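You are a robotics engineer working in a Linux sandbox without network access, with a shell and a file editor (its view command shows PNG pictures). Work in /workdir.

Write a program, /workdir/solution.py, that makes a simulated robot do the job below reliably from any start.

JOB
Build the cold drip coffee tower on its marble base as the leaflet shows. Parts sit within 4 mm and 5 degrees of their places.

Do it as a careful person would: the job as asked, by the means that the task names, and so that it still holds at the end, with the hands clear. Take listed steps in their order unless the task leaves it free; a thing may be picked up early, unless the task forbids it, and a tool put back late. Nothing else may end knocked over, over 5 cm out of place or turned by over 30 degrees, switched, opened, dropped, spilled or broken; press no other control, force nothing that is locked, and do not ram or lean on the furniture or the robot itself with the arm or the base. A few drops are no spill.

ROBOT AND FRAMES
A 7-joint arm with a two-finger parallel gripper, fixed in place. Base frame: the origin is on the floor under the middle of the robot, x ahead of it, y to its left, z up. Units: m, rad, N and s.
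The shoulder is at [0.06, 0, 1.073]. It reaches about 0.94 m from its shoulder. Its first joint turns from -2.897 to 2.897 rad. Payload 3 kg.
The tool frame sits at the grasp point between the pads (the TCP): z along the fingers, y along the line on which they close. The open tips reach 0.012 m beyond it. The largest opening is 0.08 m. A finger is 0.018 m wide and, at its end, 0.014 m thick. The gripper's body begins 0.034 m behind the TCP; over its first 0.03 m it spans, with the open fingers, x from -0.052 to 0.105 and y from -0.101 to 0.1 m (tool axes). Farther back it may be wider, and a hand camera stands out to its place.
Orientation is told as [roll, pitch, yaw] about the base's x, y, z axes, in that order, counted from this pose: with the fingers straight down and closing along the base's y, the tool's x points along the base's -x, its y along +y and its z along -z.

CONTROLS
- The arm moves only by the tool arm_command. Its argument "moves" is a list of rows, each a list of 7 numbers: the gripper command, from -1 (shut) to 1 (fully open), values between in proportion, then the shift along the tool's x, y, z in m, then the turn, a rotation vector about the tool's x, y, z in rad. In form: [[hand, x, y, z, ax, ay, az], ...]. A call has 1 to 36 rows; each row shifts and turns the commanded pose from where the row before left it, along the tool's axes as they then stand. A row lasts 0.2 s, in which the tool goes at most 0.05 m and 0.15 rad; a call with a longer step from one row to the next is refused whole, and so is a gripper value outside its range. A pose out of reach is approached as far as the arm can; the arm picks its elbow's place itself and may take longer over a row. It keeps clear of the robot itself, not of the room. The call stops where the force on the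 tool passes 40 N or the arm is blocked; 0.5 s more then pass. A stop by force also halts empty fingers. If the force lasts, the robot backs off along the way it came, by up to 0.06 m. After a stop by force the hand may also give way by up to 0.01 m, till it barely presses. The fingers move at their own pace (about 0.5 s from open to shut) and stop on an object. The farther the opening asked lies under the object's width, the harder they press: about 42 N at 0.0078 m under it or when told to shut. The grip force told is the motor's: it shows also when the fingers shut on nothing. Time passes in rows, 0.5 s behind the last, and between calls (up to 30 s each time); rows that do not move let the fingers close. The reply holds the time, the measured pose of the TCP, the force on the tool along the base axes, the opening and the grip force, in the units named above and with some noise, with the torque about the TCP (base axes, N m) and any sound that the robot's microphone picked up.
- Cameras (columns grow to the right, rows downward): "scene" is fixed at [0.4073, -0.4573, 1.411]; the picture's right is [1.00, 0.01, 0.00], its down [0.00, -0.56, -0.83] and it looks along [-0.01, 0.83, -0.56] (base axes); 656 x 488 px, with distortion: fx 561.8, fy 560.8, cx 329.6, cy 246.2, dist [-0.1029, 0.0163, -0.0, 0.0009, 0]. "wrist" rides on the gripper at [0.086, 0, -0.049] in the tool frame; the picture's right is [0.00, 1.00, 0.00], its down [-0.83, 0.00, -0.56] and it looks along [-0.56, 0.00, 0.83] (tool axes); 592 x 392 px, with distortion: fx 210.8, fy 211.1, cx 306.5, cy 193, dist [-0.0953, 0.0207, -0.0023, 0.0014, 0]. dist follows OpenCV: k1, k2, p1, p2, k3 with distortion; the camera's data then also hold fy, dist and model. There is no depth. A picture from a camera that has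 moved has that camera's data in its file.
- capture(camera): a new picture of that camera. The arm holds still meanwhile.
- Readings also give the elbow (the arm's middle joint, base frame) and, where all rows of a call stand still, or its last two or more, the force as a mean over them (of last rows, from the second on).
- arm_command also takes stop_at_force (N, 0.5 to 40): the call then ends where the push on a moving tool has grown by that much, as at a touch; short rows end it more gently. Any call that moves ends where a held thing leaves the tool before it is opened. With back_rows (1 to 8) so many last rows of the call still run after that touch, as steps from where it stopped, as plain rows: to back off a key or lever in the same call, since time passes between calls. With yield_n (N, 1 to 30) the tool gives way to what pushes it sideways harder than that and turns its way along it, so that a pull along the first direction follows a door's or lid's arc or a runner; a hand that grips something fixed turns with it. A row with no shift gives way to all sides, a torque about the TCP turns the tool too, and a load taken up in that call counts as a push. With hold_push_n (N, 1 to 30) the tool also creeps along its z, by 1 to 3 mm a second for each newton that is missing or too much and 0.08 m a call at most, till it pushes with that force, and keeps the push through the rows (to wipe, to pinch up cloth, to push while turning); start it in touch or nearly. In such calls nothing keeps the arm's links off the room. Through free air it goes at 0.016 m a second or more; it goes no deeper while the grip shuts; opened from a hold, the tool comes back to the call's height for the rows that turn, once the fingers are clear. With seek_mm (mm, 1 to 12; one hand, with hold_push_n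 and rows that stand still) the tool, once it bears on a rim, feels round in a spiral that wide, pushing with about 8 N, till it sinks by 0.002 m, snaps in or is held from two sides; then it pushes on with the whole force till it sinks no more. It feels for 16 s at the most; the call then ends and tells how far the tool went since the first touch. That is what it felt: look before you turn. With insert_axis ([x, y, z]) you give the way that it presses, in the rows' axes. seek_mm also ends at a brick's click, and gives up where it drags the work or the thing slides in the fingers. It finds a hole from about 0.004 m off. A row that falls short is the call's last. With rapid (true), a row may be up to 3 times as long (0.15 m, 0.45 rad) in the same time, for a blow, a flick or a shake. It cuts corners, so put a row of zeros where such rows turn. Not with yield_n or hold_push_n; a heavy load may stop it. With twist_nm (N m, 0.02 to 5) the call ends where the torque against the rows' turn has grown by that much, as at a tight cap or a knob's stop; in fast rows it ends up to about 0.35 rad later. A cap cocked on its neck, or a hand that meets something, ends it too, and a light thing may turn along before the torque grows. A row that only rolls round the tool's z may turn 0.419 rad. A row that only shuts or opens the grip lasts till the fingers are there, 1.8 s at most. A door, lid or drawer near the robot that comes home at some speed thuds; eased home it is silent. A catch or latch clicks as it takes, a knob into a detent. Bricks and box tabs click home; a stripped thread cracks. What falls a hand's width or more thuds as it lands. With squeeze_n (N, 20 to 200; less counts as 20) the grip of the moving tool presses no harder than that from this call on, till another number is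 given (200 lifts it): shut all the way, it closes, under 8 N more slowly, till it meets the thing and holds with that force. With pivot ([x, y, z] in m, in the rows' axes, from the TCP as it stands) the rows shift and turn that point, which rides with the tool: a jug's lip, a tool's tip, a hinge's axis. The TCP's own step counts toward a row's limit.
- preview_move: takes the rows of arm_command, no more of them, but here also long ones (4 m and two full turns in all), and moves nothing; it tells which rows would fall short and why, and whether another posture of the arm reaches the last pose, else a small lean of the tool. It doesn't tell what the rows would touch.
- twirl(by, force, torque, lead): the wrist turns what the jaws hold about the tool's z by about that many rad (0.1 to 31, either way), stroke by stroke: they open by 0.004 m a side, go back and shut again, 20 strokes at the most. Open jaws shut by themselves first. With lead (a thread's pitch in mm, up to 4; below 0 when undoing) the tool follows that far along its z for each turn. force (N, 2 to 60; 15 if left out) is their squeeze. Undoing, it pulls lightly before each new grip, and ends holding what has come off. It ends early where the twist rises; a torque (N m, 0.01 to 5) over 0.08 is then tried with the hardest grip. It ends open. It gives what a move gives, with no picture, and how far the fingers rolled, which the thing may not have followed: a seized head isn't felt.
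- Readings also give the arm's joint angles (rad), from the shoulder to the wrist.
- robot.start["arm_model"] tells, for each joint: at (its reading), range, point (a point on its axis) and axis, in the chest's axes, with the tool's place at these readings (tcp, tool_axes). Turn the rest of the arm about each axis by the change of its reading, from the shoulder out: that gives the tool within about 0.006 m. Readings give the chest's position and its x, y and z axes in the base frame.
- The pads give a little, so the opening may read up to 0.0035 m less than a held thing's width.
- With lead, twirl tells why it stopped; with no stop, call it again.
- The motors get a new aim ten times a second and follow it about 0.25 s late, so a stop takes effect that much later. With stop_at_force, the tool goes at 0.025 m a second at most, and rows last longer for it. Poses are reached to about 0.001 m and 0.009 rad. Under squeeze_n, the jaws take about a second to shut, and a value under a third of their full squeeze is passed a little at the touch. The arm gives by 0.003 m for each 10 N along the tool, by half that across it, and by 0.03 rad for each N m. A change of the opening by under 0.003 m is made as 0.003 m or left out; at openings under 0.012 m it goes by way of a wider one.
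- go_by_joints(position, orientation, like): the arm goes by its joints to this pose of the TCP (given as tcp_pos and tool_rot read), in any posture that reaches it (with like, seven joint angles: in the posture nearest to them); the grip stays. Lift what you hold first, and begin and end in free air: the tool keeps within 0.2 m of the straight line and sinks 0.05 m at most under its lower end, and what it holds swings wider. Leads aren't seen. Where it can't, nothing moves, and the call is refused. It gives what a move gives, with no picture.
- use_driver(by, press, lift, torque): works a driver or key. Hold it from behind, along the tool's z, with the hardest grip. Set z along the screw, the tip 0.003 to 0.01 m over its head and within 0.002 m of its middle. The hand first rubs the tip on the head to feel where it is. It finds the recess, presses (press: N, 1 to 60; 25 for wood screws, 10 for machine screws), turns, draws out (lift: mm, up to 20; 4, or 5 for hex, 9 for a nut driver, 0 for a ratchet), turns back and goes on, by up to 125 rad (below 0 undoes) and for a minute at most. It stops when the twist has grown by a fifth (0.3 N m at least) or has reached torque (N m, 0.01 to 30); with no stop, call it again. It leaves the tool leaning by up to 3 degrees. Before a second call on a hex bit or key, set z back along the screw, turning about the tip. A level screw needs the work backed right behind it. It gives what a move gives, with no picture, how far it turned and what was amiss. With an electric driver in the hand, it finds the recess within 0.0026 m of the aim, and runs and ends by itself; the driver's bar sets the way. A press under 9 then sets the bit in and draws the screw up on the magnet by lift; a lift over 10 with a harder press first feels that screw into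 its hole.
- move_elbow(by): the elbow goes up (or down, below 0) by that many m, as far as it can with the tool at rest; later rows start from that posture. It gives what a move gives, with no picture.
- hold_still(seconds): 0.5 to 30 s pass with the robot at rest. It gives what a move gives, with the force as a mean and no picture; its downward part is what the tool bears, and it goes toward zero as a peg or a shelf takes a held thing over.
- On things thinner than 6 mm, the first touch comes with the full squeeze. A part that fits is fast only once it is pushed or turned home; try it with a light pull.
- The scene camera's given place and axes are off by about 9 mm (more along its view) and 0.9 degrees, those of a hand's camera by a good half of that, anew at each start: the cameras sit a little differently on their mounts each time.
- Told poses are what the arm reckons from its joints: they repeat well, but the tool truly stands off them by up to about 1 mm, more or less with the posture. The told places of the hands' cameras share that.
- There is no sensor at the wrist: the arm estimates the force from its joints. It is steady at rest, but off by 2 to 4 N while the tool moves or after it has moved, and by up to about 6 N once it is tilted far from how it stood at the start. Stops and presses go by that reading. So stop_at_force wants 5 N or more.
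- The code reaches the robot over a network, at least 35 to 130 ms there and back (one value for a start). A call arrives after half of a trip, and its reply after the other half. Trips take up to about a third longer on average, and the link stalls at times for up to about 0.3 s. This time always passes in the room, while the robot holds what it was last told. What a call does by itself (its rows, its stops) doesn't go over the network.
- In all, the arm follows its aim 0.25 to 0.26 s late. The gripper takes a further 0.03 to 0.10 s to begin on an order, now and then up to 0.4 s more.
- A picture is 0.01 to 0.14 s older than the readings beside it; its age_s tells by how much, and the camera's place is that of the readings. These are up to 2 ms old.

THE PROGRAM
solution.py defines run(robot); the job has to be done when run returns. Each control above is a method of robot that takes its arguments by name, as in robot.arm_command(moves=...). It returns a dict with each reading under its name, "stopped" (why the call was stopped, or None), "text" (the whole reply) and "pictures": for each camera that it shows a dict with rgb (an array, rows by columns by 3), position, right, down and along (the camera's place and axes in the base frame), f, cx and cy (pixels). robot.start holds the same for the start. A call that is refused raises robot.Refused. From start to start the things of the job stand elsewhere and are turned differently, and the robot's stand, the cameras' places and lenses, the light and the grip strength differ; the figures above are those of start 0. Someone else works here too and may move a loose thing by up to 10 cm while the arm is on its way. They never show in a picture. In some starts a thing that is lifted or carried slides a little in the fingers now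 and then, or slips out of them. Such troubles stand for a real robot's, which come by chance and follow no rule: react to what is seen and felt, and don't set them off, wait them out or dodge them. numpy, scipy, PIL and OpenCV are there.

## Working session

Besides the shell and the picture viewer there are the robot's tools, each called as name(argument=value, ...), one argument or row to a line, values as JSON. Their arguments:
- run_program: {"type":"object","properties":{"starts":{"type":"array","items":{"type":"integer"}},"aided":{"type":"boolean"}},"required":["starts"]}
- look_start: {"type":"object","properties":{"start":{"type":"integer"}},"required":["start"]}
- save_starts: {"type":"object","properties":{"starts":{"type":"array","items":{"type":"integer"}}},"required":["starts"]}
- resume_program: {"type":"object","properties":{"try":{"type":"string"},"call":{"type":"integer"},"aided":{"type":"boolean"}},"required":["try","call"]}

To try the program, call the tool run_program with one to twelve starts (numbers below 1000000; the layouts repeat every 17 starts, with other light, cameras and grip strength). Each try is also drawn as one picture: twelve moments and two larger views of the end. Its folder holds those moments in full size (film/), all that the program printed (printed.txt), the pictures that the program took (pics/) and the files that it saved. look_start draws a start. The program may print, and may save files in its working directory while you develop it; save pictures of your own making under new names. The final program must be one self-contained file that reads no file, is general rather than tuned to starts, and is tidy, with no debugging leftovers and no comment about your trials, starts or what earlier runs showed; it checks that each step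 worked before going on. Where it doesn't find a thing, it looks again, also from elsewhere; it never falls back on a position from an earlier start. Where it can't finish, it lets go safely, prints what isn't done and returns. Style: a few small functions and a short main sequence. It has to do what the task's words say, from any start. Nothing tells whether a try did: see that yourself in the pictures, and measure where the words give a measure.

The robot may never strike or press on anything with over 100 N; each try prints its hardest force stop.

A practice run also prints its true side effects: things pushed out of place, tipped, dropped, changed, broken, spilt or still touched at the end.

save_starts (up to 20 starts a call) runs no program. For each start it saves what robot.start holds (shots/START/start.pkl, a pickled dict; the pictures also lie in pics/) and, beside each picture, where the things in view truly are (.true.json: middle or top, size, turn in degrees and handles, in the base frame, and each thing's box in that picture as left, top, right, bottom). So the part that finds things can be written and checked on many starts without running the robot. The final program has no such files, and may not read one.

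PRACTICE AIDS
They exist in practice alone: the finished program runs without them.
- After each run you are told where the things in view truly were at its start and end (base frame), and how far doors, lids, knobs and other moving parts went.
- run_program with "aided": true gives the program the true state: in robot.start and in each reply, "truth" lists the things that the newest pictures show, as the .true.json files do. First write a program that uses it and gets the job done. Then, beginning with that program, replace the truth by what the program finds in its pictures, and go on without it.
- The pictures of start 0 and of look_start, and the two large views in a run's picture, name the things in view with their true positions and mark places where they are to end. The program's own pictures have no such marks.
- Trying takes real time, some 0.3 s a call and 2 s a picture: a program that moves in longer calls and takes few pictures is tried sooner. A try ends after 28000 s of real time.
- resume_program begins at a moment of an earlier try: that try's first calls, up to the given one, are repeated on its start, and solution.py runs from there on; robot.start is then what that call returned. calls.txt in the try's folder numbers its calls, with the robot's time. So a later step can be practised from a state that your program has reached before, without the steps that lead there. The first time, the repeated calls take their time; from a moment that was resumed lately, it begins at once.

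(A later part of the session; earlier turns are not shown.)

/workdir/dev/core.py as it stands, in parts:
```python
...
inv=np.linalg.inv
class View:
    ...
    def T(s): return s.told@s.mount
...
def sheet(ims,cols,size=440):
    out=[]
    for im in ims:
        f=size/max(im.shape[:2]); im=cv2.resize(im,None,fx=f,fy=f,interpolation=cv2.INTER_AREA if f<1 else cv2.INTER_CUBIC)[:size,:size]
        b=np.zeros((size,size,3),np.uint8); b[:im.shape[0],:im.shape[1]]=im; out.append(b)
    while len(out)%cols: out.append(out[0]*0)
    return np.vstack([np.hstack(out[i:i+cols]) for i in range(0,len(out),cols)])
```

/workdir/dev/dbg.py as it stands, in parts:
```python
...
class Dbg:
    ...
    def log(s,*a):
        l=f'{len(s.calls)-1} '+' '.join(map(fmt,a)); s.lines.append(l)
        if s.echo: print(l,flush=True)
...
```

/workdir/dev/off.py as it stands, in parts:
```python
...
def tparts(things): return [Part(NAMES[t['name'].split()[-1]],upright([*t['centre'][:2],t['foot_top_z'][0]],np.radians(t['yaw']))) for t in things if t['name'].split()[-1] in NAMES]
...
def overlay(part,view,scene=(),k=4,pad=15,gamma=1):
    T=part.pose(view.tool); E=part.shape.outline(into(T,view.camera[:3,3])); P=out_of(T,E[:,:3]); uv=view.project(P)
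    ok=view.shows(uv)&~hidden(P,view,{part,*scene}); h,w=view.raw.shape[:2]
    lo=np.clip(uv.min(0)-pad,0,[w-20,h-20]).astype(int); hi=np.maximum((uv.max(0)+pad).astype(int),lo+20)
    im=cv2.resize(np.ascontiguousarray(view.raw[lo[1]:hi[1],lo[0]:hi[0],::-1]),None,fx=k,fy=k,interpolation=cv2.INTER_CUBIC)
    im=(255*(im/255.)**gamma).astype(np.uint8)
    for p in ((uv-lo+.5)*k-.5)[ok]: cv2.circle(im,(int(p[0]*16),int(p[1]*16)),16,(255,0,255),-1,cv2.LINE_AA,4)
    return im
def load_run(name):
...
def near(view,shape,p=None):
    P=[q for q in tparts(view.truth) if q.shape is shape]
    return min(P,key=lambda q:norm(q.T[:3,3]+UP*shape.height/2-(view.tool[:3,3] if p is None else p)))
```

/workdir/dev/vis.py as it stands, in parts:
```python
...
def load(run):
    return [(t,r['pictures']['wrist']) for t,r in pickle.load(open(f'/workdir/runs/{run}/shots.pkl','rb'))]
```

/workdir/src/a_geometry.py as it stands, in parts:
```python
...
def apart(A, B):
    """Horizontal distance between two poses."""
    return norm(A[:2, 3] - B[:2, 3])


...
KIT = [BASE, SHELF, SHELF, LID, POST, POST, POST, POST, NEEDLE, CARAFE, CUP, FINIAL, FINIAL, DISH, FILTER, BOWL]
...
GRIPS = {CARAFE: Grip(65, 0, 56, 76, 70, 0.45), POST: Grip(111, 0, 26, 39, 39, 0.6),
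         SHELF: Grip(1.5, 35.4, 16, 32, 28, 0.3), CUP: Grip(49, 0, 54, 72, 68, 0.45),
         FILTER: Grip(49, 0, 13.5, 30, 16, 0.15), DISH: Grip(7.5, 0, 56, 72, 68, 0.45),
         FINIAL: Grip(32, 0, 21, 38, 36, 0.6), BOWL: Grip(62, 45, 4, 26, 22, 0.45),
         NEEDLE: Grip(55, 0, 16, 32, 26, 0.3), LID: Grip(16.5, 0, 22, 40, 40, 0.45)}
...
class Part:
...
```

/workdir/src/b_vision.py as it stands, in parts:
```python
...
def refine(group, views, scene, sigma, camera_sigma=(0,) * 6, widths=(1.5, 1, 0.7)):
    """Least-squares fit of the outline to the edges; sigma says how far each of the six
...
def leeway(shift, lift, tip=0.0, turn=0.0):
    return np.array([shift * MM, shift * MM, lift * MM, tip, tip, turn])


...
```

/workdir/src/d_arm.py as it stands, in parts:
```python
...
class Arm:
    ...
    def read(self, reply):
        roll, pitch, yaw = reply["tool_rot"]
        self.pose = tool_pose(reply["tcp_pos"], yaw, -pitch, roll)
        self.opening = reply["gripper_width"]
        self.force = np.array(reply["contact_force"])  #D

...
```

View /workdir/runs/015_start14/film.png

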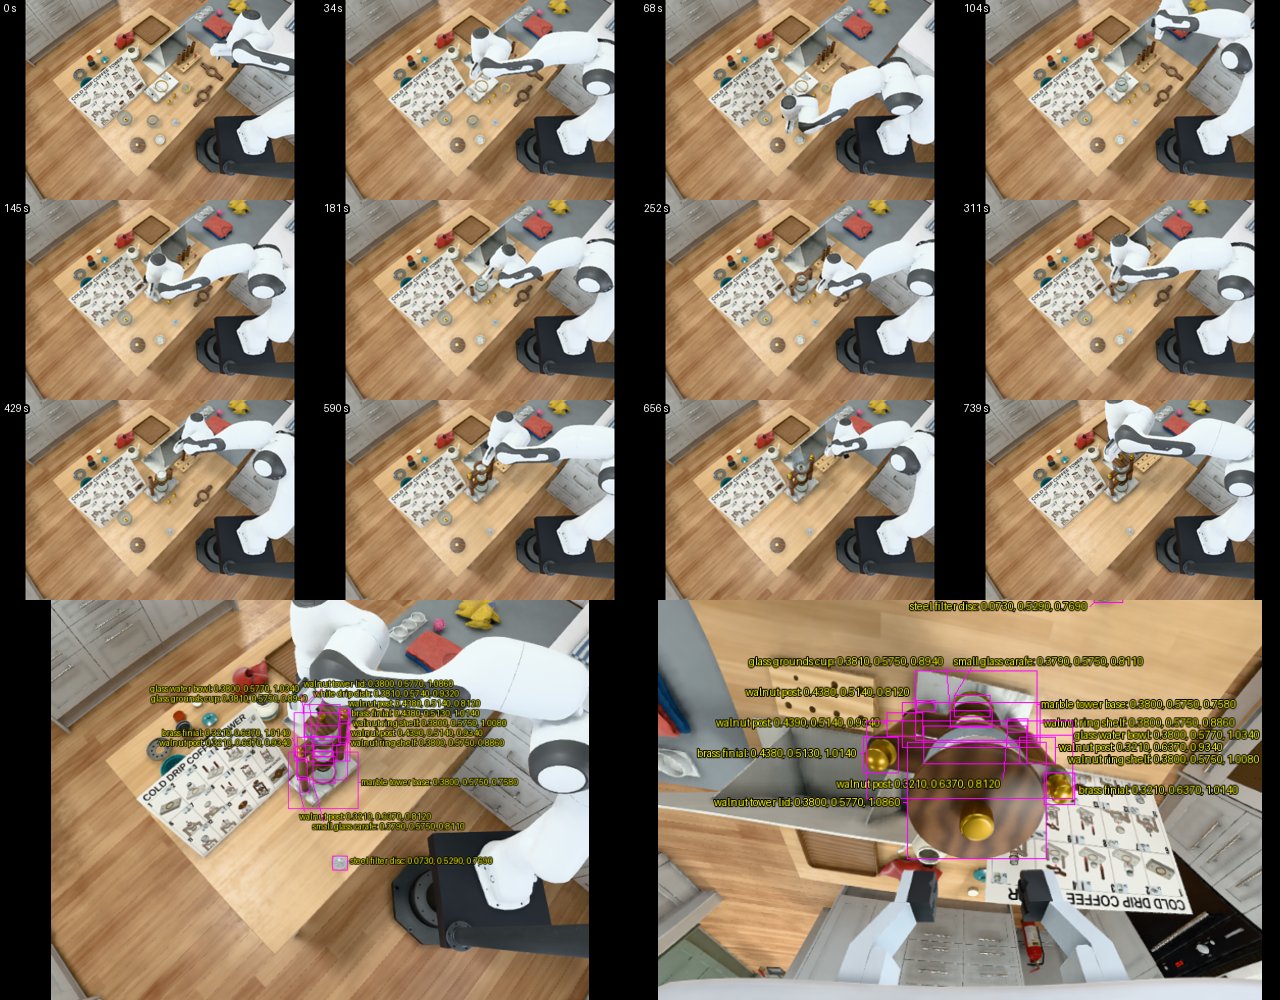

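```bash
cd /workdir; tail -8 runs/015_start13/log.txt | cut -c1-200; grep -n '^\(4[89]\|50\)[0-9] ' runs/015_start14/log.txt | cut -c1-120; cd dev; cat > r3.py <<'E'
from off import *
job,V,C=load_run('015_start14')
for i in (405+2,512,552,583,291):
    print(i,[(t['name'].split()[-1],t['foot_top_z'],t['tilt']) for t in V[i].truth if t['foot_top_z'][0]>.8])
print(C[223][2]['text'])
E
python3 r3.py
```

```text
174 miss 2.19 0.00216 [0.59 1.23 0.84 -0.03 -0.00 0.00] [0.59 1.24 0.85 -0.03 -0.00 0.00]
176  seen 0.247 <-58.7 -11.3 0.1>
177     . [0.27 -0.11 -0.61] [0.00 0.00] [-2.00 0.80 0.60] z=0.8361
178     . [-0.33 -0.01 -0.01] [-0.22 0.09] [-1.00 0.30 0.70] z=0.8361
179     . [-0.13 -0.01 -0.11] [0.05 0.10] [-0.30 -1.20 -1.50] z=0.8361
180     . [0.27 -0.01 -0.06] [0.05 0.10] [-0.70 0.30 0.90] z=0.8274
181 stopped stopped in row 1: the force on the tool passed its limit at 40 N (the readings are from after the stop); the commanded pose is now the measured one [0.70 0.60 -0.30]
181     . [0.07 -0.51 5.49] [0.05 0.10] [0.70 0.60 -0.30] z=0.8186
420:481  seen 0.421 <-0.2 0.1 1.1>
421:482     . [-0.95 0.56 0.45] [0.00 0.00] [0.30 2.50 0.80] z=0.8496
422:483     . [-0.05 0.16 -0.45] [0.76 -0.45] [-0.90 1.30 0.90] z=0.8496
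423:484     . [-0.15 0.46 0.50] [0.76 -0.45] [0.50 -0.10 0.80] z=0.8408
424:485     . [0.15 0.46 0.85] [0.76 -0.45] [-0.20 0.30 2.10] z=0.8321
425:486     . [0.05 0.06 0.10] [0.76 -0.45] [-0.40 1.50 1.90] z=0.8233
426:487     . [0.15 0.16 0.55] [0.76 -0.45] [0.10 1.30 1.70] z=0.8146
427:488  width 0.0044 [0.00 -0.50 3.70]
428:489  placing 14.3 [-0.12 -0.00 0.00]
429:491  held 0.478 <-0.2 -0.3 0.9 T1> d[-0.13 -1.31 -0.26] tilt 0.5
430:491  tower 0.402 <-0.0 -0.5 -0.6 y-0.0>
431:493  held 0.482 <-0.5 -0.1 0.6> d[0.08 -0.01 -0.03] tilt 0.0
432:493  tower 0.395 <-0.1 -0.4 -0.6 y-0.0>
433:493  under shelf 0.418 <-0.2 1.0 -0.6 y-0.4> d[-0.07 -0.22 0.00] tilt 0.0
434:494     . [0.12 2.00 -0.06] [0.00 0.00] [0.90 2.50 2.00] z=1.0911
435:495     . [0.82 0.30 -0.26] [-0.10 -1.20] [-0.30 4.10 0.90] z=1.0911
436:496     . [-0.03 0.24 -0.36] [-0.75 -1.44] [-0.20 3.10 0.80] z=1.0911
437:497     . [0.47 0.51 0.44] [-0.75 -1.44] [0.00 3.50 1.60] z=1.0887
438:498     . [0.37 0.41 0.20] [-0.75 -1.44] [0.40 2.90 2.00] z=1.0862
439:499     . [0.27 0.21 -0.24] [-0.75 -1.44] [0.60 3.10 1.80] z=1.0837
440:500     . [0.47 0.51 -0.28] [-0.75 -1.44] [0.60 3.10 1.50] z=1.0813
441:501     . [-0.03 0.51 0.69] [-0.75 -1.44] [0.70 3.20 1.20] z=1.0788
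442:502     . [0.27 0.21 0.25] [-0.75 -1.44] [0.70 3.80 0.10] z=1.0764
443:503     . [0.47 0.31 0.21] [-0.75 -1.44] [0.90 3.60 0.20] z=1.0739
444:504     . [0.47 0.31 -0.03] [-0.75 -1.44] [1.20 3.80 1.00] z=1.0714
445:505     . [-0.03 0.31 0.13] [-0.75 -1.44] [0.90 3.40 0.80] z=1.0690
446:506     . [0.27 0.21 0.99] [-0.75 -1.44] [1.00 3.10 2.30] z=1.0665
447:507     . [0.47 0.21 3.46] [-0.75 -1.44] [0.90 2.80 7.00] z=1.0640
448:507  down 2.62 <-1.1 -1.8 -28.4> [0.90 2.80 7.00]Traceback (most recent call last):
  File "/workdir/dev/r3.py", line 2, in <module>
    job,V,C=load_run('015_start14')
            ~~~~~~~~^^^^^^^^^^^^^^^
  File "/workdir/dev/off.py", line 41, in load_run
    refine(base,L[:15],[],leeway(10,5,0,.1),[.005]*3+[.012]*3,(8,8,5,3,2,1,.7,.7)); np.save(d+'/mount.npy',arm.mount)
    ~~~~~~^^^^^^^^^^^^^^^^^^^^^^^^^^^^^^^^^^^^^^^^^^^^^^^^^^^^^^^^^^^^^^^^^^^^^^^^
  File "/workdir/src/b_vision.py", line 147, in refine
    offsets, edge, J = scan_all(group, views, scene, int(2 * width + 1.7))
                       ~~~~~~~~^^^^^^^^^^^^^^^^^^^^^^^^^^^^^^^^^^^^^^^^^^^
  File "/workdir/src/b_vision.py", line 100, in scan_all
    for part in group for view in views]
                ^^^^^
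TypeError: 'Part' object is not iterable
```

```bash
cd /workdir/dev; sed -i 's/refine(base,L/refine([base],L/' off.py; python3 r3.py; python3 - <<'E'
import pickle
C=pickle.load(open('../runs/015_start13/calls.pkl','rb'))
for i in (179,180,181): print(C[i][1],C[i][2]['text'][:330])
E
```

```text
407 [('post', [0.866, 1.002], 0), ('post', [0.866, 1.002], 0), ('shelf', [0.88, 0.892], 0), ('shelf', [1.002, 1.014], 0), ('cup', [0.858, 0.93], 0), ('dish', [0.923, 0.941], 0)]
512 [('post', [0.866, 1.002], 0), ('post', [0.866, 1.002], 0), ('shelf', [0.88, 0.892], 0), ('finial', [0.988, 1.04], 0), ('shelf', [1.002, 1.014], 0), ('finial', [0.988, 1.04], 0), ('cup', [0.858, 0.93], 0), ('dish', [0.923, 0.941], 0), ('bowl', [0.992, 1.077], 0)]
552 [('post', [0.866, 1.002], 0), ('post', [0.866, 1.002], 0), ('shelf', [0.88, 0.892], 0), ('finial', [0.988, 1.04], 0), ('shelf', [1.002, 1.014], 0), ('finial', [0.988, 1.04], 0), ('cup', [0.858, 0.93], 0), ('dish', [0.923, 0.941], 0), ('bowl', [0.992, 1.077], 0), ('needle', [0.996, 1.067], 0)]
583 [('post', [0.866, 1.002], 0), ('post', [0.866, 1.002], 0), ('shelf', [0.88, 0.892], 0), ('finial', [0.988, 1.04], 0), ('shelf', [1.002, 1.014], 0), ('finial', [0.988, 1.04], 0), ('cup', [0.858, 0.93], 0), ('dish', [0.923, 0.941], 0), ('bowl', [0.992, 1.077], 0), ('needle', [0.996, 1.067], 0), ('lid', [1.07, 1.102], 0)]
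291 [('shelf', [0.88, 0.892], 0), ('cup', [0.858, 0.93], 0), ('dish', [0.923, 0.941], 0)]
clock: 293.5
tcp_pos: [0.1283, 0.4916, 0.8032]
tool_rot: [-0.003, 0.002, 1.387]
contact_force: [0.0, 2.1, 2.6]
mean force: [0.07, 2.11, 2.63]
ft_torque: [-0.28, -0.04, -0.1]
gripper_width: 0.0
grip_force: 22.7
joint angles: [1.237, 0.379, 0.171, 2.393, -0.18, 0.382, 0.176]
elbow: [0.1099, 0.186, 1.3369]
joints allow a turn about the tool's z of: [2.443, -4.363]
chest position: [0.0001, -0.0001, 1.0731]
chest axes: [[1.0, 0.0, 0.0], [0.0, 1.0, 0.0], [0.0, 0.0, 1.0]]
{'moves': [[0.8, -4.427380872740194e-05, 0.0017557606592205066, -0.0020063349078298653, 0.0, 0.0, -1.6274238478078618e-17], [0.8, -5.807497427445796e-05, -0.0019991566465294708, 0.0020000000000000018, 0.0, 0.0, -1.6274238478078618e-17]], 'squeeze_n': 30, 'stop_at_force': 8} clock: 224.3
tcp_pos: [0.2532, 0.5537, 0.836]
tool_rot: [0.002, 0.0, 1.208]
contact_force: [-0.3, -1.2, -1.5]
ft_torque: [0.08, -0.1, -0.06]
gripper_width: 0.0717
grip_force: 0.1
joint angles: [1.559, 0.497, -0.319, 2.077, 0.269, 0.606, -0.155]
elbow: [0.0891, 0.2191, 1.3131]
joints allow a turn about the tool's z of: [2.618, -4
{'moves': [[0.8, -1.1102230246251565e-16, 0.0, 0.008642081365212828, 0.0, 0.0, -1.6274238478078618e-17]], 'squeeze_n': 30, 'stop_at_force': 8} clock: 225.2
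tcp_pos: [0.2536, 0.5537, 0.8273]
tool_rot: [0.002, -0.002, 1.208]
contact_force: [-0.7, 0.3, 0.9]
ft_torque: [-0.08, -0.1, 0.02]
gripper_width: 0.0717
grip_force: 0.0
joint angles: [1.55, 0.515, -0.311, 2.073, 0.278, 0.59, -0.162]
elbow: [0.0901, 0.224, 1.309]
joints allow a turn about the tool's z of: [2.618, -4.3
{'moves': [[0.8, -1.1102230246251565e-16, 0.0, 0.008750000000000036, 0.0, 0.0, -1.6274238478078618e-17]], 'squeeze_n': 30, 'stop_at_force': 8} clock: 226.2
tcp_pos: [0.2534, 0.5532, 0.8241]
tool_rot: [0.002, 0.0, 1.208]
contact_force: [0.7, 0.6, -0.3]
ft_torque: [-0.14, 0.01, -0.03]
gripper_width: 0.0717
grip_force: 0.1
joint angles: [1.548, 0.522, -0.307, 2.073, 0.279, 0.583, -0.162]
elbow: [0.0899, 0.225, 1.3081]
joints allow a turn about the tool's z of: [2.618, -4.
```

```bash
cd /workdir/dev; cat >> off.py <<'E'
def episodes(name):
    """(shape, pick views, grip tool pose, held views, placed view) from the log"""
    job,V,C=load_run(name); d=glob.glob(f'/workdir/runs/{name}*')[0]; out=[]; byname={s.name:s for s in KIT}
    for l in open(d+'/log.txt'):
        w=l.split()
        if len(w)<2 or not w[0].isdigit(): continue
        i=int(w[0])
        if w[1]=='STEP': out.append(dict(shape=byname[w[3]],seen=[],held=[],placed=[],grip=None,n=int(w[2])))
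        elif w[1] in('seen','held','placed') and out and i in V and V[i] not in out[-1][w[1]]: out[-1][w[1]].append(V[i])
        elif w[1]=='width' and out: job.arm.read(C[i][2]); out[-1]['grip']=job.arm.pose; out[-1]['width']=job.arm.opening
    return job,out
def standing(e,z_fixed=True):
    p=near(e['seen'][-1],e['shape']); sc=[q for q in tparts(e['seen'][-1].truth) if apart(q.T,p.T)>.001 and q.shape in KIT]
    refine([p],e['seen'],sc,leeway(1,0 if z_fixed else 1,0,.01)); return p
E
cat > r4.py <<'E'
from off import *
job,E=episodes(sys.argv[1]); ims=[]
for n in map(int,sys.argv[2].split(',')):
    e=[e for e in E if e['n']==n][-1]; p=standing(e); load=Part(p.shape,inv(e['grip'])@p.T,True)
    if not GRIPS[p.shape].offset: load.T[1,3]=0
    refine([load],e['held'],[],leeway(.5,.3,0,0))
    ims.append(overlay(load,e['held'][0],k=6,gamma=.7,pad=8))
cv2.imwrite('../tmp/a.png',sheet(ims,3,640))
E
python3 r4.py 015_start14 1,3,5,7,11,13
```

```text
(no output)
```

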